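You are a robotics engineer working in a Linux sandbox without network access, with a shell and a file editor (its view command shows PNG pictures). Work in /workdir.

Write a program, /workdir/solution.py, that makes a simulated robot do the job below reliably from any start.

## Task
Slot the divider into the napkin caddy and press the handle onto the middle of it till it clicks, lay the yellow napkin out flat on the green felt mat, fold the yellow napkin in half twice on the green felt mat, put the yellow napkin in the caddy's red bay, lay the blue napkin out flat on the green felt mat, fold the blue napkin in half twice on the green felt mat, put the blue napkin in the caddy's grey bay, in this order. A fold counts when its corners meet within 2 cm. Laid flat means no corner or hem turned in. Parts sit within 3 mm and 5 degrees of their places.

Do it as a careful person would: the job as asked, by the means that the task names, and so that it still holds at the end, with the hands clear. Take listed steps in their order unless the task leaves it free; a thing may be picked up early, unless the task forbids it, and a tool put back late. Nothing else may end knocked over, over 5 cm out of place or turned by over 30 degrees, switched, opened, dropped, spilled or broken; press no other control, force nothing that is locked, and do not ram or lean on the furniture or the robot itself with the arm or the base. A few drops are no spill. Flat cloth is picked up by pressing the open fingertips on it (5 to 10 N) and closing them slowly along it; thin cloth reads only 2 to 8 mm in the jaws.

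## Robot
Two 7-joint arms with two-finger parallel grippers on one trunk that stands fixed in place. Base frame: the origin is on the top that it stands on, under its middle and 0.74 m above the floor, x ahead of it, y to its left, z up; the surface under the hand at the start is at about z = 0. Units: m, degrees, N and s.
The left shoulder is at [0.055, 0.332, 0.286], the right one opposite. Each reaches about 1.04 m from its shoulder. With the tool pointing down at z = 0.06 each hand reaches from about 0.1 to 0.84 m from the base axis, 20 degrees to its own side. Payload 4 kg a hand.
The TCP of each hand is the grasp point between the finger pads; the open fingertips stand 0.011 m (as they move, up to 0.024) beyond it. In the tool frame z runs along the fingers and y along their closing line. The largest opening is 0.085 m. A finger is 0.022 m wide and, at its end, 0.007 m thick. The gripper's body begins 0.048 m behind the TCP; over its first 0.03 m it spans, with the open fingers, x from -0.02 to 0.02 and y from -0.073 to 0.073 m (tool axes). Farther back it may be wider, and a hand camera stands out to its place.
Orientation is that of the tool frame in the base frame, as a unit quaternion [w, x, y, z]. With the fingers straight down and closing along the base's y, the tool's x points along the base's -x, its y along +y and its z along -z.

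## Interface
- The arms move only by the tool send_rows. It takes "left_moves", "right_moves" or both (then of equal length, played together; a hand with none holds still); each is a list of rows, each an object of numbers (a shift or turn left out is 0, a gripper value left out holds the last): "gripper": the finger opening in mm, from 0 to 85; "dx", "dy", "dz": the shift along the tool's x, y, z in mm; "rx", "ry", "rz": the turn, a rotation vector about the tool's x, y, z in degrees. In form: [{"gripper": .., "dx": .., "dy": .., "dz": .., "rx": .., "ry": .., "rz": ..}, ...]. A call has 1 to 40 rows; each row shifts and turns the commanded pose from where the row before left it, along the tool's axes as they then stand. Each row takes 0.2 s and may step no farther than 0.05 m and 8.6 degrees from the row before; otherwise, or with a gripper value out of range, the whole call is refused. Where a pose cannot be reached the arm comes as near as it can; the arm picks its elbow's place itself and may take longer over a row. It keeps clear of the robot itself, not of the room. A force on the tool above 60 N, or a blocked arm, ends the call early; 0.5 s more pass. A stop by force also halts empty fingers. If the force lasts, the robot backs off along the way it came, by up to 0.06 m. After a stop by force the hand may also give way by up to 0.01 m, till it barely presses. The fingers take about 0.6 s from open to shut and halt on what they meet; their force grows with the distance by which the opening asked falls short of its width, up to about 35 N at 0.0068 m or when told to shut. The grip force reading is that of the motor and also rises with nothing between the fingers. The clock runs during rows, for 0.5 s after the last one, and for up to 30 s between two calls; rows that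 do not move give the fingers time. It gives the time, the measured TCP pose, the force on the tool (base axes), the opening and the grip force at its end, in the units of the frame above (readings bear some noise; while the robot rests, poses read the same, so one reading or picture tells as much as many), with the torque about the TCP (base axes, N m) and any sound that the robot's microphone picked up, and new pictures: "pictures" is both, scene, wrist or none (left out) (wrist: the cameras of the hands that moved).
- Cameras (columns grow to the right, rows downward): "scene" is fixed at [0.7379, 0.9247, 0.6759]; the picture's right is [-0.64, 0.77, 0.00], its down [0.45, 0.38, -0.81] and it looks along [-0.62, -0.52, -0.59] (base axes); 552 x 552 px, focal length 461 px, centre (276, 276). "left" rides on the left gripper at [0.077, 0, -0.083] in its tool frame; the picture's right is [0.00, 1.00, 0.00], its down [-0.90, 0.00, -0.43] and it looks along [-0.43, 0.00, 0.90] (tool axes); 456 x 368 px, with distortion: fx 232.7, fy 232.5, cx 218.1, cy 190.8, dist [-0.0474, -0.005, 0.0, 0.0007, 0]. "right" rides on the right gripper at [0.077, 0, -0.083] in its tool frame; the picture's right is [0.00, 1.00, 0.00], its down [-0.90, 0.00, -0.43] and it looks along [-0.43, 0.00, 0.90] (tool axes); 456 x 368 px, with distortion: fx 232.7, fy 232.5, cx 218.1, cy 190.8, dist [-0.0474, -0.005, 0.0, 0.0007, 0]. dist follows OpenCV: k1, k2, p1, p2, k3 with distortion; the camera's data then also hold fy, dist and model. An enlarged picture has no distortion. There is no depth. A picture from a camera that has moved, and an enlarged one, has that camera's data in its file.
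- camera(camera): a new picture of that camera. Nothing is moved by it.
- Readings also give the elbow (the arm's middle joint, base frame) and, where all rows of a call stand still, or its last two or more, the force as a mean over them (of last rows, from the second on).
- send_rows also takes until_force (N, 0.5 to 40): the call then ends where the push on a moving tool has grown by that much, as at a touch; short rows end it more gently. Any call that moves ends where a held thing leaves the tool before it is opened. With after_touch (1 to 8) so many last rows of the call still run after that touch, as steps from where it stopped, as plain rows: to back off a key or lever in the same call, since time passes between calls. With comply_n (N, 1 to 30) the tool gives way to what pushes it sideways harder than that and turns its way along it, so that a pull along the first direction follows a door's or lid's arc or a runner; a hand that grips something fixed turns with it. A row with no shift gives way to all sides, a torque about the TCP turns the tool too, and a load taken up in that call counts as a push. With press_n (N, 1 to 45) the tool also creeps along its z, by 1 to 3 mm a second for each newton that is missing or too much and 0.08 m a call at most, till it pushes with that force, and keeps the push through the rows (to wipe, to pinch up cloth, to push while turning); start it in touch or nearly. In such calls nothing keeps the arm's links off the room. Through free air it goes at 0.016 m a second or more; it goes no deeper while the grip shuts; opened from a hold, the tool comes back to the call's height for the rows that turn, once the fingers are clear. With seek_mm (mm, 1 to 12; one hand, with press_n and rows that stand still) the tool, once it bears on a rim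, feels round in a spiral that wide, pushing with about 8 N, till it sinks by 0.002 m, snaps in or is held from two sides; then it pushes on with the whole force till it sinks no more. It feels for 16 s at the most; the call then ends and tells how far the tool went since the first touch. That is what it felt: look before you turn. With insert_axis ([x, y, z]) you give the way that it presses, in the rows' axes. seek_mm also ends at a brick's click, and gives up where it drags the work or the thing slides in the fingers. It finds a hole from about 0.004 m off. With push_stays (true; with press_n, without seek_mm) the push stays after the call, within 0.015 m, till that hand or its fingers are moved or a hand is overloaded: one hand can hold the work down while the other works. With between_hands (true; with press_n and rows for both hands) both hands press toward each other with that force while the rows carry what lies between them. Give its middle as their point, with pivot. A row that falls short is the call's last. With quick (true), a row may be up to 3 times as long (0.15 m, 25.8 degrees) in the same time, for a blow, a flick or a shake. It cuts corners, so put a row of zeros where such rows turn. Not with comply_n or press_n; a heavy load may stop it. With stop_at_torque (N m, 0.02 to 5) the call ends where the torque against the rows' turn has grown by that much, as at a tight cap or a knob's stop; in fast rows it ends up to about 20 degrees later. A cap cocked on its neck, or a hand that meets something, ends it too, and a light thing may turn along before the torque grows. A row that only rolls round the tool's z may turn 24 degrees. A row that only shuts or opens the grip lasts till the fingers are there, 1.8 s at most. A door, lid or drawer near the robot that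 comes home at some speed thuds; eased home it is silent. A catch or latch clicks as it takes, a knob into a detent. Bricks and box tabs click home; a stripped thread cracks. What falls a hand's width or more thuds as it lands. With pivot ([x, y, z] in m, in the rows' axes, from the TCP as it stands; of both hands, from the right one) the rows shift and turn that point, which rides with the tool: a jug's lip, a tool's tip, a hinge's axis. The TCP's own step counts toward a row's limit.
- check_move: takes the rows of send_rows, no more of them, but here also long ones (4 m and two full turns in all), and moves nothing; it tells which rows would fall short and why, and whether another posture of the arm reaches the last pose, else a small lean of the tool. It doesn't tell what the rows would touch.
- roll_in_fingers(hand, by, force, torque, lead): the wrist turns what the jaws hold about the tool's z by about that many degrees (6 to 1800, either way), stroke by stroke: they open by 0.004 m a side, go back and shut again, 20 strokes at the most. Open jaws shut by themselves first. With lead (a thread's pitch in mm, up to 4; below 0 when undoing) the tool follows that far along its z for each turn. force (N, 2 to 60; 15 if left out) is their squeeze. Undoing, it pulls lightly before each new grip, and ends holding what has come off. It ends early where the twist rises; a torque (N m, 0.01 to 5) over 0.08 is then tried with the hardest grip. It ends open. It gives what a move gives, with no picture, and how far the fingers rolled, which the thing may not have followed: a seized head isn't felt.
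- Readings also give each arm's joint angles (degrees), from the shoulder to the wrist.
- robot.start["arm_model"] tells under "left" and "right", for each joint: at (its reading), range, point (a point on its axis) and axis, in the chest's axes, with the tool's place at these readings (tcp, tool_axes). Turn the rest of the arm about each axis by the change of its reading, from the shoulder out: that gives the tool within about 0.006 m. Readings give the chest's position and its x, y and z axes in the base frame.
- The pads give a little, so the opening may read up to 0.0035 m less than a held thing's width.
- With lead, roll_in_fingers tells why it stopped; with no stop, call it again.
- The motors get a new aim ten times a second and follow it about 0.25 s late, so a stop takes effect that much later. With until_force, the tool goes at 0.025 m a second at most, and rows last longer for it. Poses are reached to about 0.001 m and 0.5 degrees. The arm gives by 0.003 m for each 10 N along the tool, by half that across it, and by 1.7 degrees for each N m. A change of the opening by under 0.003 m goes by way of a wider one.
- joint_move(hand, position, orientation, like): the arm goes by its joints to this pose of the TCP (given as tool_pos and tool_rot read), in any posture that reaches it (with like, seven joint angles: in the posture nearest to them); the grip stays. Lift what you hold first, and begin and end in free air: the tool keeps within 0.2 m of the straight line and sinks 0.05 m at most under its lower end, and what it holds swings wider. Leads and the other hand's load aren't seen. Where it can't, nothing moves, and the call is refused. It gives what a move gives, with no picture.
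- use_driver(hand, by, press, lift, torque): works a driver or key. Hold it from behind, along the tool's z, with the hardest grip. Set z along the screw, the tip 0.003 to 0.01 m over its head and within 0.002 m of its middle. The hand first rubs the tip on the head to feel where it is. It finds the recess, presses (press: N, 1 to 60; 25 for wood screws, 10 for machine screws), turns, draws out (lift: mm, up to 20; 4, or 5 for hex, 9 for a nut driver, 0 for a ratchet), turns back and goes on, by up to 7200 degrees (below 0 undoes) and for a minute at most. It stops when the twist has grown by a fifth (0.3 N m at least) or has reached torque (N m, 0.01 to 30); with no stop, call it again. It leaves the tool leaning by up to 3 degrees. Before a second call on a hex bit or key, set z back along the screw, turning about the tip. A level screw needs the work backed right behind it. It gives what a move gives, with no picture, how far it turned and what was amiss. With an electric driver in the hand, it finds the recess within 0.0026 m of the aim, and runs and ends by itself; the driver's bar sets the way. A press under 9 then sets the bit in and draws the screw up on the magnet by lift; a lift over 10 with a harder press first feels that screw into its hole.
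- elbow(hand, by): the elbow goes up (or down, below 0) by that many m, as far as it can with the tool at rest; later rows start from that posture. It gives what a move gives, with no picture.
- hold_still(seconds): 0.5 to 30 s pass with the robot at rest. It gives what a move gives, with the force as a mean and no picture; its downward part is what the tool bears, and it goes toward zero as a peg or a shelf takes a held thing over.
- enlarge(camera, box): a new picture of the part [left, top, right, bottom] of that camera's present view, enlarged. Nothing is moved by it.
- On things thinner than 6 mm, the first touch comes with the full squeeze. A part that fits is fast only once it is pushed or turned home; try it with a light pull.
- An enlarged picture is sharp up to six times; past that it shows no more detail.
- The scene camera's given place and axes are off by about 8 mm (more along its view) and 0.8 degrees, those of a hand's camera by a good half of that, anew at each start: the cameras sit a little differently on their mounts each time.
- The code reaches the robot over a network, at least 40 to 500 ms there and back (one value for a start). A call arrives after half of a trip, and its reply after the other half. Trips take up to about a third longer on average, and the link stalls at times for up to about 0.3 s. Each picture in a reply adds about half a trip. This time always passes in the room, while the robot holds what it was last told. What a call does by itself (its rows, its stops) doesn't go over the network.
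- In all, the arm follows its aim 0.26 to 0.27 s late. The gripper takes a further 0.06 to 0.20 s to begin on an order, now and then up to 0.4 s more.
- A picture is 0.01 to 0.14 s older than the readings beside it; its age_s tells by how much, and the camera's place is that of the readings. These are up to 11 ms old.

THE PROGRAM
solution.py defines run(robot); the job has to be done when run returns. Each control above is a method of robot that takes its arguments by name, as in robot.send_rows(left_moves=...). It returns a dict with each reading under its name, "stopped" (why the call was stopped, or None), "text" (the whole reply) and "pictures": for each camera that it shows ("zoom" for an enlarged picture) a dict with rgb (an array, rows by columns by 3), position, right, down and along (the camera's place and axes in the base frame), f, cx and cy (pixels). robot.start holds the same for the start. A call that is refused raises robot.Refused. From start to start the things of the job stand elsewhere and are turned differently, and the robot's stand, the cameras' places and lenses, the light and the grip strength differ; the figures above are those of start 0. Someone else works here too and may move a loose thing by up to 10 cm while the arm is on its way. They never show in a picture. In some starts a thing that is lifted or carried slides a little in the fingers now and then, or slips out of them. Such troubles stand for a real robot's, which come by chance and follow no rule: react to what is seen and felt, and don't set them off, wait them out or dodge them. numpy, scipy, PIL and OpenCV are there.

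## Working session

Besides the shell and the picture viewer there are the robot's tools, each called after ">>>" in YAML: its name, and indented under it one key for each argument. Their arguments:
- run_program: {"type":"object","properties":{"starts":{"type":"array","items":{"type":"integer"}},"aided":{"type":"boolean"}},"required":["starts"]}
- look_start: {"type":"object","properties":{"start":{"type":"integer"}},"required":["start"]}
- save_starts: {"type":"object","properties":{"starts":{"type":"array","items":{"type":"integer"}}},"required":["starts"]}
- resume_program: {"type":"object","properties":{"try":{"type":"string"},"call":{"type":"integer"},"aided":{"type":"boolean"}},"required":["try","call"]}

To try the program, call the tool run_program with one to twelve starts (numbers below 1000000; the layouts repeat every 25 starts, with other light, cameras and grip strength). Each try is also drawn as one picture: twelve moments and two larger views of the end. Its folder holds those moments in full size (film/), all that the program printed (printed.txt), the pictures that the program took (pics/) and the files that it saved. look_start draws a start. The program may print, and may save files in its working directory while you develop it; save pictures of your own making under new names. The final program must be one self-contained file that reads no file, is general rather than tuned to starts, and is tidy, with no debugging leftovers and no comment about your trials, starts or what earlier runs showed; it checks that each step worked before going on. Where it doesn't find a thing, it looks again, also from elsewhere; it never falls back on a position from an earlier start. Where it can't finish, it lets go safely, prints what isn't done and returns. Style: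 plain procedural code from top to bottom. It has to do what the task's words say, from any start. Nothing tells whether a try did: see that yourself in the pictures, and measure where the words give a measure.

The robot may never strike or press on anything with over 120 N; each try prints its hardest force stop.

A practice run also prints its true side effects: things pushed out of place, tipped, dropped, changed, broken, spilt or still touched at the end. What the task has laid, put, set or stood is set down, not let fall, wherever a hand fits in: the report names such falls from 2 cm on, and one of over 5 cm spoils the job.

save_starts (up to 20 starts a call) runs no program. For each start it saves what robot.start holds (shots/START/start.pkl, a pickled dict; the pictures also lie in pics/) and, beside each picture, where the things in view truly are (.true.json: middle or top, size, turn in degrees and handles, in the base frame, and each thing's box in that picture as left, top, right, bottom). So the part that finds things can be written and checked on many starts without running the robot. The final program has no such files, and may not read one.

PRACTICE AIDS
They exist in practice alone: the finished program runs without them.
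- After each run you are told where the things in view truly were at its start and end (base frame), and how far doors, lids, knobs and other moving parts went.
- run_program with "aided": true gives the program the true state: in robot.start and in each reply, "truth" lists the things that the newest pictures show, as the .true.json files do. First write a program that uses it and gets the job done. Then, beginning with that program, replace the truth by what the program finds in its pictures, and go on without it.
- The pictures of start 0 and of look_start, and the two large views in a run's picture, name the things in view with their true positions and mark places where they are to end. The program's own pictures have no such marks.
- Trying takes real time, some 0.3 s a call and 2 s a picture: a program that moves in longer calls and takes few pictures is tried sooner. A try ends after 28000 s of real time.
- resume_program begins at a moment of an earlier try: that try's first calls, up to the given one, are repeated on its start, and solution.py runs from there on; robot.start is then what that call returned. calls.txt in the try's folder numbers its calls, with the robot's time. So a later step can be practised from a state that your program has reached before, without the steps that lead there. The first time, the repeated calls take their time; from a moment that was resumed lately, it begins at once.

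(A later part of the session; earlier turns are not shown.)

```bash
cd /workdir && wc -l src/*.py && cat src/10_core.py
```

```text
  395 src/10_core.py
  250 src/20_vision.py
  118 src/30_survey.py
  260 src/40_caddy.py
  113 src/50_cloth.py
  253 src/60_spread.py
  124 src/70_fold.py
   84 src/80_run.py
  103 src/90_dev.py
  121 src/xlib.py
 1821 total
"""Assemble the napkin caddy, then spread, fold and stow the yellow and the blue napkin.

Lengths are in m and angles in degrees, in the robot's base frame. A hand's "stance" is
[x, y, z, yaw, lean_x, lean_y]: the place of its shut fingertips, the heading of its camera side,
and how far the fingers lean from straight down toward x and y. A "pose" is (TCP, rotation matrix).
"""
import cv2
import numpy as np
from scipy import ndimage
from scipy.optimize import least_squares
from scipy.spatial.transform import Rotation

HANDS = ("left", "right")
CAMERAS = ("left", "right", "scene")
OTHER = {"left": "right", "right": "left"}
UPPER_ARM, FOREARM, WRIST_TO_TCP, TCP_TO_TIP = 0.4208, 0.3143, 0.3095, 0.024
GIVE = np.array([0.00015, 0.00015, 0.0003])
CAMERA_AT = np.array([0.077, 0.0, -0.083])
CAMERA_AXES = np.array([[0, 1, 0], [-0.903, 0, -0.4296], [-0.4296, 0, 0.903]])
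REST = {"left": np.array([0.2, 0.72, 0.22, 0, 0, 0]), "right": np.array([0.35, -0.1, 0.22, 60, 0, 0])}
# Balls that cover a hand: x, y, z in the tool frame, and radius.
HAND_BALLS = np.array([
    [0, 0, 0.005, 0.022], [0, 0.02, -0.02, 0.026], [0, -0.02, -0.02, 0.026],
    [0, 0.042, -0.057, 0.028], [0, -0.042, -0.057, 0.028], [0, 0, -0.11, 0.046], [-0.032, 0, -0.09, 0.03],
    [0.079, 0, -0.089, 0.027], [0.06, 0.025, -0.14, 0.029], [0.06, -0.025, -0.14, 0.029],
    [0, 0, -0.16, 0.043], [0, 0, -0.21, 0.043], [0, 0, -0.26, 0.048], [0, 0, -0.31, 0.058]])
UP = np.array([0.0, 0.0, 1.0])
MAT_TOP = 0.003

# The robot, its last reply, the poses it was last told, and what has been measured so far.
STATE = {}


class Setback(Exception):
    """A step did not work out; the caller looks again or gives up."""


# ---------------------------------------------------------------- geometry

def unit(vector):
    return np.asarray(vector, float) / max(np.linalg.norm(vector), 1e-12)


def heading(vector):
    return float(np.degrees(np.arctan2(vector[1], vector[0])))


def toward(angle):
    return np.array([np.cos(np.radians(angle)), np.sin(np.radians(angle))])


def wrap(angle, period=360):
    return (angle + period / 2) % period - period / 2


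def turn(axes, angles):
    return Rotation.from_euler(axes, angles, degrees=True).as_matrix()


def joined(pose, inner):
    """The pose that is given as inner in the axes of pose."""
    return pose[0] + pose[1] @ inner[0], pose[1] @ inner[1]


def inverse(pose):
    return -pose[1].T @ pose[0], pose[1].T


def stance(xy, z, yaw, lean=(0, 0)):
    return np.array([xy[0], xy[1], z, yaw, lean[0], lean[1]], float)


def at_height(s, z):
    return np.r_[s[:2], z, s[3:]]


def pose_of(stances):
    s = np.asarray(stances, float)
    zero = np.zeros(s.shape[:-1])
    lean = Rotation.from_rotvec(np.stack([s[..., 5], -s[..., 4], zero], -1), degrees=True)
    yaw = Rotation.from_rotvec(np.stack([zero, zero, s[..., 3]], -1), degrees=True)
    rot = (lean * yaw).as_matrix() * [1, -1, -1]
    return s[..., :3] - TCP_TO_TIP * rot[..., 2], rot


def stance_of(pose):
    pos, rot = pose
    lean = unit(rot[:2, 2]) * np.degrees(np.arccos(np.clip(-rot[2, 2], -1, 1)))
    upright = Rotation.from_rotvec([-lean[1], lean[0], 0], degrees=True).as_matrix() @ rot
    return np.r_[pos + TCP_TO_TIP * rot[:, 2], heading(upright[:, 0]), lean]


def drawn_back(s, by):
    """A stance shifted back along the fingers."""
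    return np.r_[s[:3] - by * pose_of(s)[1][:, 2], s[3:]]


# ---------------------------------------------------------------- model of the arms

def solve_arm(hand, pos, rot):
    """Elbow-up joint angles (without the third joint), elbows and wrists for arrays of poses."""
    shoulder = STATE["shoulder"][hand]
    wrist = pos - WRIST_TO_TCP * rot[:, :, 2]
    w = wrist - shoulder
    azimuth = np.arctan2(w[:, 1], w[:, 0])
    bend = np.arccos(np.clip(((w ** 2).sum(1) - UPPER_ARM ** 2 - FOREARM ** 2) / (2 * UPPER_ARM * FOREARM), -1, 1))
    pitch = (np.arctan2(np.hypot(w[:, 0], w[:, 1]), w[:, 2])
             - np.arctan2(FOREARM * np.sin(bend), UPPER_ARM + FOREARM * np.cos(bend)))
    elbow = shoulder + UPPER_ARM * np.c_[np.sin(pitch) * np.cos(azimuth), np.sin(pitch) * np.sin(azimuth), np.cos(pitch)]
    m = Rotation.from_euler("ZY", np.c_[azimuth, pitch + bend]).inv().as_matrix() @ rot * [-1, -1, 1]
    joints = np.c_[azimuth, pitch, bend, np.arctan2(m[:, 1, 2], m[:, 0, 2]),
                   np.arccos(np.clip(m[:, 2, 2], -1, 1)), np.arctan2(m[:, 2, 1], -m[:, 2, 0])]
    return np.degrees(joints), elbow, wrist


def poses_of_joints(hand, joints):
    upper = turn("ZY", joints[:, :2])
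    fore = turn("ZY", np.c_[joints[:, 0], joints[:, 1] + joints[:, 2]])
    rot = fore @ turn("ZYZ", joints[:, 3:]) * [-1, -1, 1]
    reach = UPPER_ARM * upper[:, :, 2] + FOREARM * fore[:, :, 2] + WRIST_TO_TCP * rot[:, :, 2]
    return STATE["shoulder"][hand] + reach, rot


def joints_at(hand, pose):
    return solve_arm(hand, pose[0][None], pose[1][None])[0][0]


def clearance(points):
    """How far points are from the caddy and what stands in it."""
    return np.min([np.ones(points.shape[:-1])] + [np.linalg.norm(np.maximum(np.abs((points - middle) @ axes) - half, 0), axis=-1)
                                                  for middle, axes, half in STATE["obstacles"]], 0)


def arm_body(hand, pos, rot):
    """For arrays of poses: the balls that cover the arm (centres, radii), its ease, and its joint angles.

    Ease is the least margin to a joint's end, the robot's columns, the table and the caddy:
    below 0 a pose is out of the question, from 1 on it is comfortable.
    """
    pos, rot = np.reshape(pos, (-1, 3)), np.reshape(rot, (-1, 3, 3))
    q, elbow, wrist = solve_arm(hand, pos, rot)
    shoulder = STATE["shoulder"][hand]
    grip = pos[:, None] + np.einsum("nij,kj->nki", rot, HAND_BALLS[:, :3])
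    links = [wrist + (elbow - wrist) * k for k in (0.2, 0.4, 0.6, 0.8, 1)]
    links += [elbow + (shoulder - elbow) * k for k in (0.2, 0.4, 0.6, 0.8)]
    centres = np.concatenate([grip, np.stack(links, 1)], 1)
    radii = np.r_[HAND_BALLS[:, 3], 0.05, 0.05, 0.05, 0.058, 0.068, 0.058, 0.055, 0.055, 0.06]
    outer, size = centres[:, :-5], radii[:-5]
    posts = [(s[:2], low, high, r) for s in STATE["shoulder"].values() for low, high, r in ((0, 0.3, 0.047), (0.27, 0.3, 0.066))]
    posts += [((0, 0), 0, 0.09, 0.05), ((-0.01, 0), 0, 2, 0.035)]
    gap, wide = np.full(len(pos), 1.0), size + 0.008 * (np.arange(len(size)) < 5)
    for xy, low, high, radius in posts:
        beyond = outer[..., 2] - np.clip(outer[..., 2], low, high)
        gap = np.minimum(gap, (np.hypot(np.linalg.norm(outer[..., :2] - xy, axis=2), beyond) - wide - radius).min(1))
    room = (np.minimum(outer[..., 2], clearance(outer)) - size)[:, 3:].min(1)
    ease = np.min([(q[:, 1] - 2) / 5, (143 - q[:, 2]) / 6, (q[:, 2] - 18) / 20, (135 - abs(q[:, 3])) / 40, (q[:, 4] - 5) / 14,
                   (113 - q[:, 4]) / 10, (168 - abs(q[:, 5])) / 25, (165 - abs(q[:, 0])) / 10,
                   (np.linalg.norm((wrist - shoulder)[:, :2], axis=1) - 0.14) / 0.06,
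                   (gap - 0.014) / 0.016, (room - 0.002) / 0.01], 0)
    return centres, radii, ease, q


def gap_between(body, other):
    return (np.linalg.norm(body[0][:, :, None] - other[0][:, None], axis=3) - body[1][:, None] - other[1]).min((1, 2))


def ease_of(tracks):
    """The least ease along tracks of poses that are played together; a hand without a track holds still."""
    bodies = {hand: arm_body(hand, *tracks.get(hand, STATE["aim"][hand])) for hand in HANDS}
    if any(np.abs(np.diff(bodies[hand][3], axis=0)).max(initial=0) > 90 for hand in tracks):
        return -1.0
    margins = [bodies[hand][2] for hand in tracks] + [(gap_between(*bodies.values()) - 0.008) / 0.025]
    # A track may begin in a tight spot as long as it gets no tighter.
    return min(m.min() if m[0] > 0.1 or len(m) == 1 else m.min() - m[0] + 0.1 for m in margins)


# ---------------------------------------------------------------- moving

def measured(hand):
    w, x, y, z = STATE["reply"][hand + "_tool_rot"]
    return np.array(STATE["reply"][hand + "_tool_pos"]), Rotation.from_quat([x, y, z, w]).as_matrix()


def opening(hand):
    return STATE["reply"][hand + "_grip_width"]


def force_on(hand):
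    return np.array(STATE["reply"].get(hand + "_mean force", STATE["reply"][hand + "_contact_force"]))


def present(hand, near_yaw=0.0):
    s = stance_of(STATE["aim"][hand])
    s[3] = near_yaw + wrap(s[3] - near_yaw)
    return s


def send(rows, **options):
    """Send rows ({hand: list}). After a stop or a press, the hands' aims are where they have got to."""
    STATE["reply"] = STATE["robot"].send_rows(**{hand + "_moves": rows[hand] for hand in rows}, **options)
    STATE["heard"] += str(STATE["reply"].get("heard", ""))
    STATE["grip"].update({hand: row["gripper"] for hand in rows for row in rows[hand] if "gripper" in row})
    if STATE["reply"]["stopped"] or "press_n" in options:
        for hand in rows:
            pos, rot = measured(hand)
            STATE["aim"][hand] = pos - rot @ (GIVE * (STATE["reply"][hand + "_contact_force"] @ rot)), rot
    return STATE["reply"]["stopped"]


def set_grip(hands, mm, wait=1):
    send({hand: [{"gripper": float(mm)}] + [{"dz": 0.0}] * wait for hand in hands})


def pause(hands, count=3):
    send({hand: [{"dz": 0.0}] * count for hand in hands})


def play(tracks, step=0.04, grip=None, settle=2, **options):
    """Follow finely sampled tracks of poses, easing in and out. Gives True if a touch ended the move."""
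    cost = np.max([np.maximum(np.linalg.norm(np.diff(pos, axis=0), axis=1) / step,
                              Rotation.from_matrix(rot[:-1].transpose(0, 2, 1) @ rot[1:]).magnitude() / np.radians(7.5))
                   for pos, rot in tracks.values()], 0)
    progress = np.r_[0, np.cumsum(cost + 1e-9)]
    ramp = [0.25, 0.6] if step > 0.006 else []
    speeds = np.array(ramp + [1.0] * int(max(1, np.ceil(progress[-1] - 2 * sum(ramp)))) + ramp[::-1])
    marks = np.interp(np.cumsum(speeds) / speeds.sum() * progress[-1], progress, np.arange(len(progress)))
    rows = {}
    for hand, (pos, rot) in tracks.items():
        p, r = STATE["aim"][hand]
        rows[hand] = []
        for mark in marks:
            i = min(int(mark), len(pos) - 2)
            p_next = pos[i] + (mark - i) * (pos[i + 1] - pos[i])
            r_next = rot[i] @ (Rotation.from_matrix(rot[i].T @ rot[i + 1]) ** (mark - i)).as_matrix()
            change = np.r_[r.T @ (p_next - p) * 1000, Rotation.from_matrix(r.T @ r_next).as_rotvec(degrees=True)]
            rows[hand].append(dict(zip(("dx", "dy", "dz", "rx", "ry", "rz"), change.tolist())))
            p, r = p_next, r_next
        rows[hand] += [{"dz": 0.0}] * settle
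        if grip is not None:
            rows[hand][0]["gripper"] = float(grip)
    for first in range(0, len(marks) + settle, 40):
        stopped = send({hand: rows[hand][first:first + 40] for hand in rows}, **options)
        if stopped and "until_force" in options and "as much as was asked" in stopped:
            return True
        if stopped:
            raise Setback(stopped)
    for hand, (pos, rot) in tracks.items():
        if np.linalg.norm(measured(hand)[0] - pos[-1]) > (0.012 if settle else 0.025):
            STATE["aim"].update({moved: measured(moved) for moved in tracks})
            raise Setback(f"the {hand} hand fell short of its aim")
        p, r = measured(hand)
        trust = 0.3 if settle else 0.0
        STATE["aim"][hand] = pos[-1] + trust * (p - pos[-1]), rot[-1] @ (Rotation.from_matrix(rot[-1].T @ r) ** trust).as_matrix()
    return False


def track_through(stances, samples=12):
    stances = np.array(stances)
    marks = np.linspace(0, len(stances) - 1, samples * (len(stances) - 1) + 1)
    return pose_of(np.stack([np.interp(marks, np.arange(len(stances)), column) for column in stances.T], 1))


def move(ways, **options):
    """Go in straight lines through stances ({hand: list}), both hands in step."""
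    tracks = {hand: track_through([present(hand, way[0][3]), *way]) for hand, way in ways.items()}
    if ease_of(tracks) < -0.25:
        raise Setback("no clear way for the arms")
    return play(tracks, **options)


def shift(hands, offset, **options):
    return move({hand: [present(hand) + np.r_[offset, 0, 0, 0]] for hand in hands}, **options)


def travel(goals, **options):
    """Bring hands to stances through free air, by the joints, on a way that keeps the arms apart."""
    now = {hand: joints_at(hand, STATE["aim"][hand]) for hand in goals}
    end = {hand: joints_at(hand, pose_of(goals[hand])) for hand in goals}
    floor = {hand: min(present(hand)[2], goals[hand][2], 0.11) - 0.012 for hand in goals}
    routes = {}
    for hand in goals:
        a, b, rest = now[hand], end[hand], joints_at(hand, pose_of(REST[hand]))
        a_high, b_high = (joints_at(hand, pose_of(at_height(s, max(s[2], 0.17)))) for s in (present(hand), goals[hand]))
        routes[hand] = []
        for way in ([a, b], [a, a_high, b_high, b], [a, rest, rest, b]):
            for timing in ((0, 1), (0, 0.55), (0.45, 1)):
                marks = np.interp(np.linspace(0, 1, 97), timing, (0, len(way) - 1))
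                track = poses_of_joints(hand, np.stack([np.interp(marks, range(len(way)), j) for j in np.array(way).T], 1))
                tips = track[0] + TCP_TO_TIP * track[1][:, :, 2]
                if tips[:, 2].min() > floor[hand] and clearance(tips).min() > min(0.025, *(0.7 * clearance(tips[[0, -1]]))):
                    routes[hand].append(track)
    best, best_ease = None, 0.0
    for choice in sorted(np.ndindex(*[len(r) for r in routes.values()]), key=sum):
        tracks = {hand: routes[hand][i] for hand, i in zip(routes, choice)}
        ease = min(ease_of(tracks), 0.6)
        if ease > best_ease + (0.1 if best else 0):
            best, best_ease = tracks, ease
        if best_ease >= 0.5:
            break
    if best is None:
        raise Setback("no clear way for the arms")
    play(best, **options)
    for hand in goals:
        if np.linalg.norm(STATE["reply"][hand + "_elbow"] - solve_arm(hand, *best[hand])[1][-1]) > 0.11:
            STATE["reply"] = STATE["robot"].elbow(hand=hand, by=0.15)


def easiest(hand, stances, costs, other=None):
    """The stance that is cheapest and comfortable, with the other hand where it is or at the given stance."""
    body = arm_body(hand, *pose_of(stances))
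    other_pose = STATE["aim"][OTHER[hand]] if other is None else pose_of(other)
    ease = np.minimum(body[2], (gap_between(body, arm_body(OTHER[hand], *other_pose)) - 0.008) / 0.025)
    way = np.abs(body[3] - joints_at(hand, STATE["aim"][hand])).max(1)
    total = np.where(ease > 0.1, np.array(costs) + 2 * np.maximum(1 - ease, 0) + way / 300, np.inf)
    if not np.isfinite(total.min()):
        raise Setback(f"out of the {hand} hand's reach")
    return np.array(stances[int(total.argmin())])


def variants(wanted, slack):
    """Stances near a wanted one, with their departures from it and what these cost.

    slack tells how many degrees matter little: of twist, of lean about the closing line, and of lean along it.
    """
    steps = [np.linspace(-2, 2, count) if amount else [0] for amount, count in zip(slack, (5, 11, 7))]
    units = np.array(np.meshgrid(*steps)).reshape(3, -1).T
    away = units * slack
    yaw = wanted[3] + away[:, 0]
    lean = wanted[4:] + away[:, 1:2] * toward(yaw).T + away[:, 2:] * toward(yaw + 90).T
    stances = np.c_[np.tile(wanted[:3], (len(away), 1)), yaw, lean]
    if wanted[2] <= MAT_TOP:
        # On the table it is the fingertips' lower edge, not their middle, that has to be at the place.
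        across = pose_of(stances)[1][:, :, 0]
        stances[:, :3] += 0.009 * np.clip(across[:, 2:] / 0.17, -1, 1) * across
    return stances, away, (units ** 2).sum(1)


def cheapest_chain(stages, extra):
    """One variant from each stage, so that their costs and the changes between them add up to the least."""
    total, pointers = stages[0]["cost"] + extra[0], []
    for stage, more in zip(stages[1:], extra[1:]):
        through = total[:, None] + stage["change"]
        pointers.append(through.argmin(0))
        total = through.min(0) + stage["cost"] + more
    chain = [int(total.argmin())]
    for pointer in pointers[::-1]:
        chain.insert(0, int(pointer[chain[0]]))
    return chain, total.min()


def fit_ways(wanted, slacks, flips=(0, 180)):
    """Twist and lean the wanted stances ({hand: list}) till the arms can pass through them in step.

    A flip turns a hand about its fingers for the whole way; a hand without stances is at rest.
    Gives the cost and the ways, or (inf, None).
    """
    def strain(ease):
        return 3 * np.clip(1 - ease, 0, 1) ** 2 + 30 * np.maximum(0.2 - ease, 0)

    def stages_of(hand, flip):
        stages = []
        for s, slack in zip(wanted[hand], slacks):
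            stances, away, cost = variants(s + [0, 0, 0, flip, 0, 0], slack)
            centres, radii, ease, joints = arm_body(hand, *pose_of(stances))
            for body in resting:
                ease = np.minimum(ease, (gap_between((centres, radii), body) - 0.008) / 0.025)
            keep = ease >= min(0, ease.max())
            stage = {"stances": stances[keep], "away": away[keep], "joints": joints[keep], "body": (centres[keep], radii),
                     "cost": (cost + strain(ease))[keep]}
            if stages:
                stage["change"] = (((stages[-1]["away"][:, None] - stage["away"]) / 25) ** 2).sum(2) + (
                    np.abs(stages[-1]["joints"][:, None] - stage["joints"]).max(2) / 70) ** 4
            stages.append(stage)
        return stages

    resting = [arm_body(hand, *pose_of(REST[hand])) for hand in HANDS if hand not in wanted]
    options = {hand: [stages_of(hand, flip) for flip in flips] for hand in wanted}
    best = np.inf, None
    for choice in np.ndindex(*[len(flips)] * len(wanted)):
        stages = {hand: options[hand][i] for hand, i in zip(wanted, choice)}
        chains = {hand: cheapest_chain(stages[hand], [0] * len(slacks)) for hand in wanted}
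        if sum(cost for _, cost in chains.values()) > best[0]:
            continue
        for hand, weight in zip(HANDS * 3, (0.03, 0.1, 0.3, 1, 1, 1)) if len(wanted) == 2 else ():
            others = [(stage["body"][0][i:i + 1], stage["body"][1]) for stage, i in zip(stages[OTHER[hand]], chains[OTHER[hand]][0])]
            chains[hand] = cheapest_chain(stages[hand], [weight * strain((gap_between(stage["body"], other) - 0.008) / 0.025)
                                                         for stage, other in zip(stages[hand], others)])
        ways = {hand: [stage["stances"][i] for stage, i in zip(stages[hand], chains[hand][0])] for hand in wanted}
        cost = sum(cost for _, cost in chains.values())
        bodies = [arm_body(hand, *track_through(way, 6)) for hand, way in ways.items()]
        if cost < best[0] and min(body[2].min() for body in bodies) > -0.1 and gap_between(*bodies, *resting).min() > 0.008:
            best = cost, ways
    return best
```

```bash
cd /workdir && cat src/50_cloth.py src/60_spread.py
```

```text
# ---------------------------------------------------------------- seeing a napkin

CELL = 0.001
SIDE = 0.272
NAPKINS = ("yellow", "blue")


def beyond_mat(points):
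    """How far points lie beyond the mat's edge; below 0 they are on it."""
    middle, axes = STATE["mat"]
    return (np.abs((np.asarray(points)[..., :2] - middle[:2]) @ axes[:2, :2]) - MAT_HALF[:2]).max(-1)


def hull_mask(view, points, grid):
    """Which cells of a level grid lie behind the convex body round these points, as seen by a camera."""
    mask = np.zeros(view["free"].shape, np.uint8)
    cv2.fillConvexPoly(mask, cv2.convexHull(project(view, points).round().astype(np.int32)), 1)
    return sample(dict(view, free=mask), grid)[1]


def napkin_in(view, colour, middle, half=0.3, z=MAT_TOP + 0.002):
    """The napkin as seen from above: picture, mask and outline (anticlockwise, a point each mm), or None."""
    grid = level_grid(middle, half, z, CELL)
    rgb, seen = sample(view, grid)
    seen &= ~hull_mask(view, np.concatenate([corners_of(box[:2], box[2] + 0.003) for box in STATE["obstacles"]]), grid)
    smooth = cv2.GaussianBlur(rgb, (0, 0), 0.8)
    dyed = opened(coloured(smooth, colour) & seen, 1)
    body = largest(opened(closed(dyed, 5), 3))
    if body.sum() < 2500:
        return None
    near = cv2.dilate(body.astype(np.uint8), disc(8)) > 0
    mask = closed(dyed & near, 5)
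    felt = opened(coloured(smooth, "felt") & seen, 2)
    if felt.sum() > 500:
        on_mat = beyond_mat(grid) < -0.004
        light = on_mat & near & seen & (smooth[..., 0] > 1.7 * np.median(smooth[felt][:, 0])) & closed(mask, 12)
        mask = (mask & ~on_mat) | closed((dyed & near) | light, 2)
    mask = ndimage.binary_fill_holes(largest(opened(mask, 1)))
    contour = max(cv2.findContours(mask.astype(np.uint8), cv2.RETR_EXTERNAL, cv2.CHAIN_APPROX_NONE)[0], key=len)[::-1, 0]
    line = ndimage.gaussian_filter1d(grid[contour[:, 1], contour[:, 0], :2], 1.2, axis=0, mode="wrap")
    length = np.r_[0, np.cumsum(np.linalg.norm(np.diff(line, axis=0), axis=1))]
    outline = np.stack([np.interp(np.arange(0, length[-1], CELL), length, c) for c in line.T], 1)
    tint = np.subtract(*chroma(smooth))
    hidden = cv2.erode(seen.astype(np.uint8), disc(3), borderValue=0) == 0
    others = opened(coloured(smooth, NAPKINS[colour == "yellow"]) | coloured(smooth, "teal"), 3) & seen
    return {"rgb": rgb, "mask": mask, "origin": grid[0, 0, :2], "outline": outline, "middle": grid[mask][:, :2].mean(0),
            "area": mask.sum() * CELL ** 2, "hidden": hidden, "whole": (mask & hidden).sum() < 12, "eye": view["pos"],
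            "paleness": 1 - tint / np.median(tint[mask]), "others": grid[others][::20, :2]}


def cell_of(napkin, xy):
    return np.clip(np.round((np.asarray(xy) - napkin["origin"]) / CELL).astype(int), 0, len(napkin["mask"]) - 1)


def value_at(napkin, name, xy):
    cell = cell_of(napkin, xy)
    return napkin[name][cell[..., 1], cell[..., 0]]


def inward_at(napkin, point):
    """The way from a point of the outline into the cloth."""
    cloth = napkin["origin"] + 2 * CELL * np.argwhere(napkin["mask"][::2, ::2])[:, ::-1]
    return unit(cloth[np.linalg.norm(cloth - point, axis=1) < 0.04].mean(0) - point)


def tips_of(napkin):
    """The outline's convex points, each with its chance of being one of the napkin's own corners.

    The stripes keep farther from a corner than from any other point of the hem.
    """
    line = napkin["outline"]

    def bend(span):
        ahead, behind = np.roll(line, -span, 0) - line, line - np.roll(line, span, 0)
        return wrap(np.degrees(np.arctan2(ahead[:, 1], ahead[:, 0]) - np.arctan2(behind[:, 1], behind[:, 0])))

    inner = cv2.erode(napkin["mask"].astype(np.uint8), disc(4)) > 0
    stripes = napkin["origin"] + CELL * np.argwhere(inner & (napkin["paleness"] > 0.3))[:, ::-1]
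    sharp = bend(6) + bend(16)
    tips = []
    for i in np.flatnonzero((sharp == ndimage.maximum_filter1d(sharp, 21, mode="wrap")) & (sharp > 55)):
        sides = [unit(line[(i + 24 * way) % len(line)] - line[(i + 4 * way) % len(line)]) for way in (1, -1)]
        angle = np.degrees(np.arccos(np.clip(sides[0] @ sides[1], -1, 1)))
        plain = np.linalg.norm(stripes - line[i], axis=1).min(initial=0.04)
        chance = np.interp(plain, (0.018, 0.027), (0.15, 0.65)) * np.interp(sharp[i], (70, 140), (0.15, 1))
        inward = inward_at(napkin, line[i])
        if not value_at(napkin, "hidden", line[i]):
            tips.append({"at": line[i], "index": i, "inward": inward, "angle": angle, "score": chance,
                         "grasp": line[i] + np.interp(angle, (50, 80), (0.031, 0.025)) * inward})
    return tips


def look_at_napkin(colour, near=None):
    """Look down on the napkin with the hand that is better placed; search for it if it is not near the given point."""
    middle, yaw, looks = STATE["mat"][0][:2], 0, 0
    for lookout in middle + np.array([[0, -0.2], [0, -0.2], [0.05, 0], [0.05, -0.4], [-0.15, -0.3], [0.05, 0.1], [0.05, 0]]):
        if near is None:
            travel(REST, grip=85)
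            napkin = napkin_in(snapshot("scene"), colour, middle - (0.1, 0.15), 0.38)
            near = lookout if napkin is None else napkin["middle"]
        hand = "left" if near[1] > 0.27 else "right"
        napkin = napkin_in(look_down(hand, near, 0.46 if hand == "left" else 0.38, yaw), colour, near)
        if napkin is None:
            near = None
            continue
        low, high, looks = napkin["outline"].min(0) - 0.02, napkin["outline"].max(0) + 0.02, looks + 1
        if napkin["whole"] or looks > 1:
            box = [[x, y, 0] for x in (low[0], high[0]) for y in (low[1], high[1])]
            return napkin_in(close_up(hand, box), colour, (low + high) / 2) or napkin
        near, yaw = (low + high) / 2, 90 * (high - low)[::-1].argmax() * (-1 if hand == "left" else 1)
    raise Setback(f"the {colour} napkin is not in sight")


# ---------------------------------------------------------------- laying a napkin out flat

PINCH_MM = 44
# How far the table reaches beyond the mat's middle.
TABLE_FRONT = 0.22
LAYING_SLACK = [(18, 22, 22)] * 4 + [(18, 22, 18)] * 2


def stages(ways, first, last=None):
    return {hand: way[first:last] for hand, way in ways.items()}


def touch_down(ways, width, press):
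    """Come down from the second stance of each way to the first, and press there; a hand without a way keeps aside."""
    travel({hand: ways[hand][1] if hand in ways else REST[hand] for hand in HANDS}, grip=width, settle=0)
    move({hand: [way[0] + np.r_[up * UP, 0, 0, 0] for up in (0.03, 0.003)] for hand, way in ways.items()}, step=0.02, settle=1)
    for _ in range(5):
        send({hand: [{"dz": 0.0}] * 3 for hand in ways}, press_n=press)
        if all(STATE["reply"][hand + "_contact_force"][2] > 0.6 * press for hand in ways):
            return
    raise Setback("the fingertips felt no table")


def check_hold(hands):
    for hand in hands:
        if opening(hand) < 0.0006:
            raise Setback(f"the {hand} hand has no cloth")


def pinch(ways, width=PINCH_MM, press=6):
    """Press the open fingertips on the cloth and shut them along it."""
    touch_down(ways, width, press)
    rows = [{"gripper": float(mm)} for mm in np.linspace(width, 0, round(width / 12) + 1)[1:]] + [{"dz": 0.0}]
    send(dict.fromkeys(ways, rows), press_n=press)
    check_hold(ways)


def let_go(ways, width=28):
    """Open a little and leave the cloth by these ways."""
    set_grip(ways, width)
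    move(ways, step=0.018, settle=0)


def flat_middle():
    """Where the flat napkin's middle belongs: on the mat, and with its corners clear of the left column."""
    mat, column = STATE["mat"][0], STATE["shoulder"]["left"]
    return np.array([max(mat[0] + 0.015, column[0] + 0.19), np.clip(column[1] + 0.058, mat[1] - 0.033, mat[1])])


def laying_stances(span, way, skew, yaws):
    """Both hands' stances from holding the cloth up to leaving it, drawn along x (way: +1 or -1) over the mat."""
    mat, home = STATE["mat"][0], flat_middle()
    depth = np.interp(span, (0.25, 0.3), (0.25, 0.22))
    if way < 0:
        start, end, low = mat[0] + TABLE_FRONT + 0.035, max(home[0] - 0.105, mat[0] + 0.165 - depth), depth - 0.03
    else:
        start, end, low = home[0] - 0.095, mat[0] + TABLE_FRONT - 0.018, depth - 0.002
    y = home[1] - 0.005 - max(0, 0.122 - span / 2)
    path = ((start, depth + 0.04), (start, low), ((start + end) / 2, low / 2 + 0.015 * way), (end - way * 0.04, 0.03), (end, 0.012), (end + 0.005, 0.08))
    return {hand: [stance((x + max(0, sign * skew), y + sign * np.sqrt(span ** 2 - skew ** 2) / 2), z, yaws[hand]) for x, z in path]
            for hand, sign in (("left", 1), ("right", -1))}


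def plan_pair(points, body, skew):
    """The ways on which two hands pinch these points (left, right), lift the napkin and lay it down; skew sets the left ahead."""
    line, middle = points[0] - points[1], np.mean(points, 0)
    swing, span = wrap(90 - np.degrees(skew / 0.3) - heading(line)), np.linalg.norm(line) - 0.012
    if abs(swing) > 115:
        return np.inf, None
    way = 1 if skew == 0 and (body - middle) @ toward(heading(line) - 90) < 0 else -1
    wanted = laying_stances(span, way, skew, dict.fromkeys(HANDS, heading(line) + swing))
    hang = (wanted["left"][0] + wanted["right"][0])[:2] / 2
    for hand, point, sign in zip(HANDS, points, (1, -1)):
        wanted[hand][:0] = [stance(point, MAT_TOP, heading(line))] + [
            stance(middle + k * (hang - middle) + sign * span / 2 * toward(heading(line) + k * swing), z, heading(line) + k * swing)
            for k, z in ((0, 0.09), (0.45, 0.24))]
    cost, ways = fit_ways(wanted, [(10, 18, 0), (12, 20, 10), (18, 22, 22)] + LAYING_SLACK)
    return cost + abs(swing) / 60, lambda: spread_by_pair(ways, way, skew)


def spread_by_pair(ways, way, skew):
    """Lift the napkin by two points, draw it taut between them, and lay it down. Gives its middle and the way it trails."""
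    pinch(ways)
    move(stages(ways, 1, 4), step=0.03)
    check_hold(HANDS)
    line = (present("left") - present("right"))[:3]
    slack = (0.3 if skew else 0.245) - np.linalg.norm(line)
    if slack > 0.02 and abs(force_on("left")[1] - force_on("right")[1]) < 3:
        shift(["left"], slack * unit(line), step=0.0025, until_force=2, settle=0)
        span = np.linalg.norm((present("left") - present("right"))[:3]) - 0.008
        ways = fit_ways(laying_stances(span, way, skew, {hand: ways[hand][3][3] for hand in HANDS}), LAYING_SLACK, (0,))[1] or ways
    dev_snap("hang", np.r_[(ways["left"][-6] + ways["right"][-6])[:2] / 2, 0.16], 0.2)  # DEV
    check_hold(HANDS)
    move(stages(ways, -6, -1), step=0.025)
    check_hold(HANDS)
    let_go(stages(ways, -1))
    return (ways["left"][-2] + ways["right"][-2])[:2] / 2 - (0.11 * way, 0), np.array([-way, 0])


def plan_trail(hand, tip):
    """The way on which one hand lifts the napkin clear by a tip and trails it out."""
    grasp, mat, sign = stance(tip["grasp"], MAT_TOP, heading(tip["inward"])), STATE["mat"][0], 1 if hand == "left" else -1
    end = np.array([mat[0] / 2 + 0.19, mat[1] - 0.07 + sign * 0.2])
    twist = np.clip(wrap(-90 * sign - grasp[3]), -70, 70)
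    wanted = [grasp, at_height(grasp, 0.12)] + [stance(end - (0, sign * back), z, grasp[3] + twist)
                                                for back, z in ((0.2, 0.36), (0.4, 0.36), (0.21, 0.17), (0.05, 0.025), (0, 0.012), (0, 0.08))]
    cost, ways = fit_ways({hand: wanted}, [(20, 20, 0), (25, 20, 20)] + [(40, 30, 30)] * 3 + [(40, 20, 20)] * 3)
    return cost, lambda: trail(ways, end, np.array([0, -sign]))


def trail(ways, end, back):
    """Gives the napkin's middle and the way it trails."""
    pinch(ways)
    move(stages(ways, 1, 4), step=0.035, settle=3)
    check_hold(ways)
    move(stages(ways, 4, -1), step=0.03)
    check_hold(ways)
    let_go(stages(ways, -1))
    return end + 0.17 * back, back


def moves_for(napkin, tips):
    """The moves that may open the napkin further: their worth, the points they pinch, and their planners.

    Trailed by any tip, a heap ends in one of its own corners. Laid down by the far end and a point
    beside that corner, it shows a whole hem in one layer. Laid down by that hem, it lies open.
    """
    line, body, moves = napkin["outline"], napkin["middle"], []

    def pair(worth, a, b, skew):
        moves.append((worth, [a, b], [lambda: plan_pair([a, b], body, skew), lambda: plan_pair([b, a], body, -skew)]))

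    for tip in tips:
        moves.append((0.2 * tip["score"], [tip["grasp"]], [lambda hand=hand, tip=tip: plan_trail(hand, tip) for hand in HANDS]))
        far = max(tips, key=lambda other: np.linalg.norm(other["at"] - tip["at"]))
        axis = far["at"] - tip["at"]
        for side in (1, -1):
            beside = line[(tip["index"] + side * 75) % len(line)]
            aside = abs((beside - tip["at"]) @ toward(heading(axis) + 90))
            worth = tip["score"] * np.interp(np.linalg.norm(axis), (0.26, 0.31), (0, 1)) * np.interp(aside, (0.015, 0.06), (0.2, 0.35))
            worth *= napkin["area"] < 0.8 * SIDE ** 2
            pair(worth, beside + 0.016 * inward_at(napkin, beside) + 0.008 * unit(axis), far["grasp"], 0.06)
        for other in tips:
            hem, chord = np.roll(line, -tip["index"], 0)[:(other["index"] - tip["index"]) % len(line)], other["at"] - tip["at"]
            worth = np.interp(np.linalg.norm(chord), (0.205, 0.255, 0.283, 0.3), (0, 1, 1, 0))
            worth *= np.interp(np.abs((hem - tip["at"]) @ toward(heading(chord) + 90)).max(initial=0), (0.018, 0.04), (1, 0))
            worth *= np.interp([tip["angle"], other["angle"]], (52, 74, 115, 150), (0, 1, 1, 0.5)).prod()
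            pair(1.3 * worth * np.sqrt(tip["score"] * other["score"]), tip["grasp"], other["grasp"], 0)
    return moves


def open_up(napkin, memory):
    """Make the most promising move that is within reach."""
    tips = tips_of(napkin)
    if tips and memory["trailed"] is not None:
        max(tips, key=lambda tip: tip["at"] @ memory["trailed"])["score"] = 1.0

    def free(point):
        return (clearance(np.r_[point, 0]) > 0.035 and point[0] < STATE["mat"][0][0] + TABLE_FRONT - 0.01
                and np.linalg.norm(napkin["others"] - point, axis=1).min(initial=1) > 0.033)

    moves = [(worth * 0.6 ** sum(np.linalg.norm(point - place) < 0.02 for point in points for place in memory["missed"]), points, planners)
             for worth, points, planners in moves_for(napkin, tips) if worth > 0 and all(map(free, points))]
    for worth, points, planners in sorted(moves, key=lambda entry: -entry[0])[:14]:
        cost, act = min((planner() for planner in planners), key=lambda plan: plan[0])
        dev_log("choice", worth, points, cost)  # DEV
        if cost < 60:
            dev_napkin("pick", napkin, DEV["colour"], points, tips)  # DEV
            memory.update(missed=memory["missed"] + memory["tried"], tried=points)
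            near, trailed = act()
            memory.update(near=near, trailed=trailed, missed=[], tried=[], slides=0)
            return
    raise Setback("no tip of the napkin is within reach")


def square_round_napkin(napkin):
    """The corners of the square that the napkin would fill if it lay flat, and how far and where the cloth falls short of it."""
    line = napkin["outline"][::4]

    def misses(x):
        beyond = np.abs((line - x[:2]) @ turn("z", 500 * x[2])[:2, :2]).max(1) - SIDE / 2
        return np.r_[beyond, np.repeat(np.maximum(beyond, 0), 3)]

    middle, _, angle = cv2.minAreaRect((line * 1000).astype(np.float32))
    x = least_squares(misses, np.r_[np.array(middle) / 1000, angle / 500], loss="soft_l1", f_scale=0.002).x
    square = x[:2] + SIDE / np.sqrt(2) * toward(500 * x[2] + np.arange(45, 360, 90)).T
    rim = np.linspace(square, np.roll(square, -1, 0), 20).reshape(-1, 2)
    gaps = np.linalg.norm(rim[:, None] - napkin["outline"], axis=2).min(1)
    return square, gaps.max(), rim[gaps.argmax()]


def plan_slide(paths, yaws):
    return min((fit_ways({hand: [stance(point, z, yaw) for point in path for z in (MAT_TOP, 0.06)] for hand, path in paths.items()},
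                         [(40, 20, 15)] * 4) for yaw in yaws), key=lambda plan: plan[0])


def slide(plans, press):
    """Press shut fingertips on the cloth and draw it along the table, by the cheapest of these plans."""
    cost, ways = min(plans, key=lambda plan: plan[0])
    dev_log("slide", cost, press)  # DEV
    if ways is None:
        raise Setback("that part of the napkin is out of reach")
    touch_down(ways, 0, press)
    move({hand: [present(hand, way[0][3]) + way[2] - way[0]] for hand, way in ways.items()}, step=0.007, press_n=press, settle=0)
    move(stages(ways, 3), step=0.02, settle=0)


def stroke_out(napkin, bare):
    """Stroke a flap that lies turned in on top of the napkin out toward the place that it leaves bare."""
    crease = napkin["outline"][np.linalg.norm(napkin["outline"] - bare, axis=1).argmin()]
    out = -inward_at(napkin, crease)
    path = crease - (0.008 + 0.5 * np.linalg.norm(bare - crease)) * out, bare + 0.008 * out
    dev_napkin("stroke", napkin, DEV["colour"], path, [])  # DEV
    slide([plan_slide({hand: path}, [heading(out) + 90]) for hand in HANDS], 2.5)


def smooth(napkin, square):
    """Draw the napkin to or fro by two corners, spreading them: wrinkles come out, and what is tucked under rolls out behind."""
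    home, front = flat_middle(), STATE["mat"][0][0] + TABLE_FRONT
    stops = {-1: home[0] - SIDE / 2 + 0.016, 1: front - 0.015}
    way = 1 if square[:, 0].mean() < (stops[1] + stops[-1]) / 2 else -1
    inner = cv2.erode(napkin["mask"].astype(np.uint8), cv2.getStructuringElement(cv2.MORPH_ELLIPSE, (37, 27)))
    inner = napkin["origin"] + CELL * np.argwhere(inner)[:, ::-1]
    inner = inner[inner[:, 0] < stops[1]]
    corners = [square[np.argmax(square @ (way, sign))] for sign in (1, -1)]
    starts = [inner[np.linalg.norm(inner - corner, axis=1).argmin()] for corner in corners]
    span = np.linalg.norm(starts[0] - starts[1])
    span += np.clip(0.6 * (SIDE - 0.023 - span), 0, 0.03)
    dev_napkin("slide", napkin, DEV["colour"], [*square, *starts], [])  # DEV
    side = home[1] - SIDE / 2 + 0.013
    slide([plan_slide({"left": (starts[0], (stops[way], side + span)), "right": (starts[1], (stops[way], side))}, (0, 90))], 3.5)


def flatten_once(napkin, memory):
    """Give the napkin's corners if it lies flat on the mat, or else make one move toward that."""
    square, gap, bare = square_round_napkin(napkin)
    share = napkin["area"] / SIDE ** 2
    dev_log("share", share, "gap", gap, "off", beyond_mat(square).max(), "whole", napkin["whole"])  # DEV
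    slides, on_mat = memory["slides"], beyond_mat(square).max() < 0.012
    if gap < 0.011 and share > 0.95 and on_mat and slides:
        dev_napkin("flat", napkin, DEV["colour"], square, [])  # DEV
        return square
    if gap > 0.075 or share < 0.62 or slides >= (6 if gap < 0.03 else 3) + (not on_mat):
        open_up(napkin, memory)
        return None
    memory.update(slides=slides + 1, trailed=None, near=flat_middle() + (0.02, 0))
    if slides in (2, 4) and 0.011 < gap < 0.045:
        stroke_out(napkin, bare)
    else:
        smooth(napkin, square)
    return None
```

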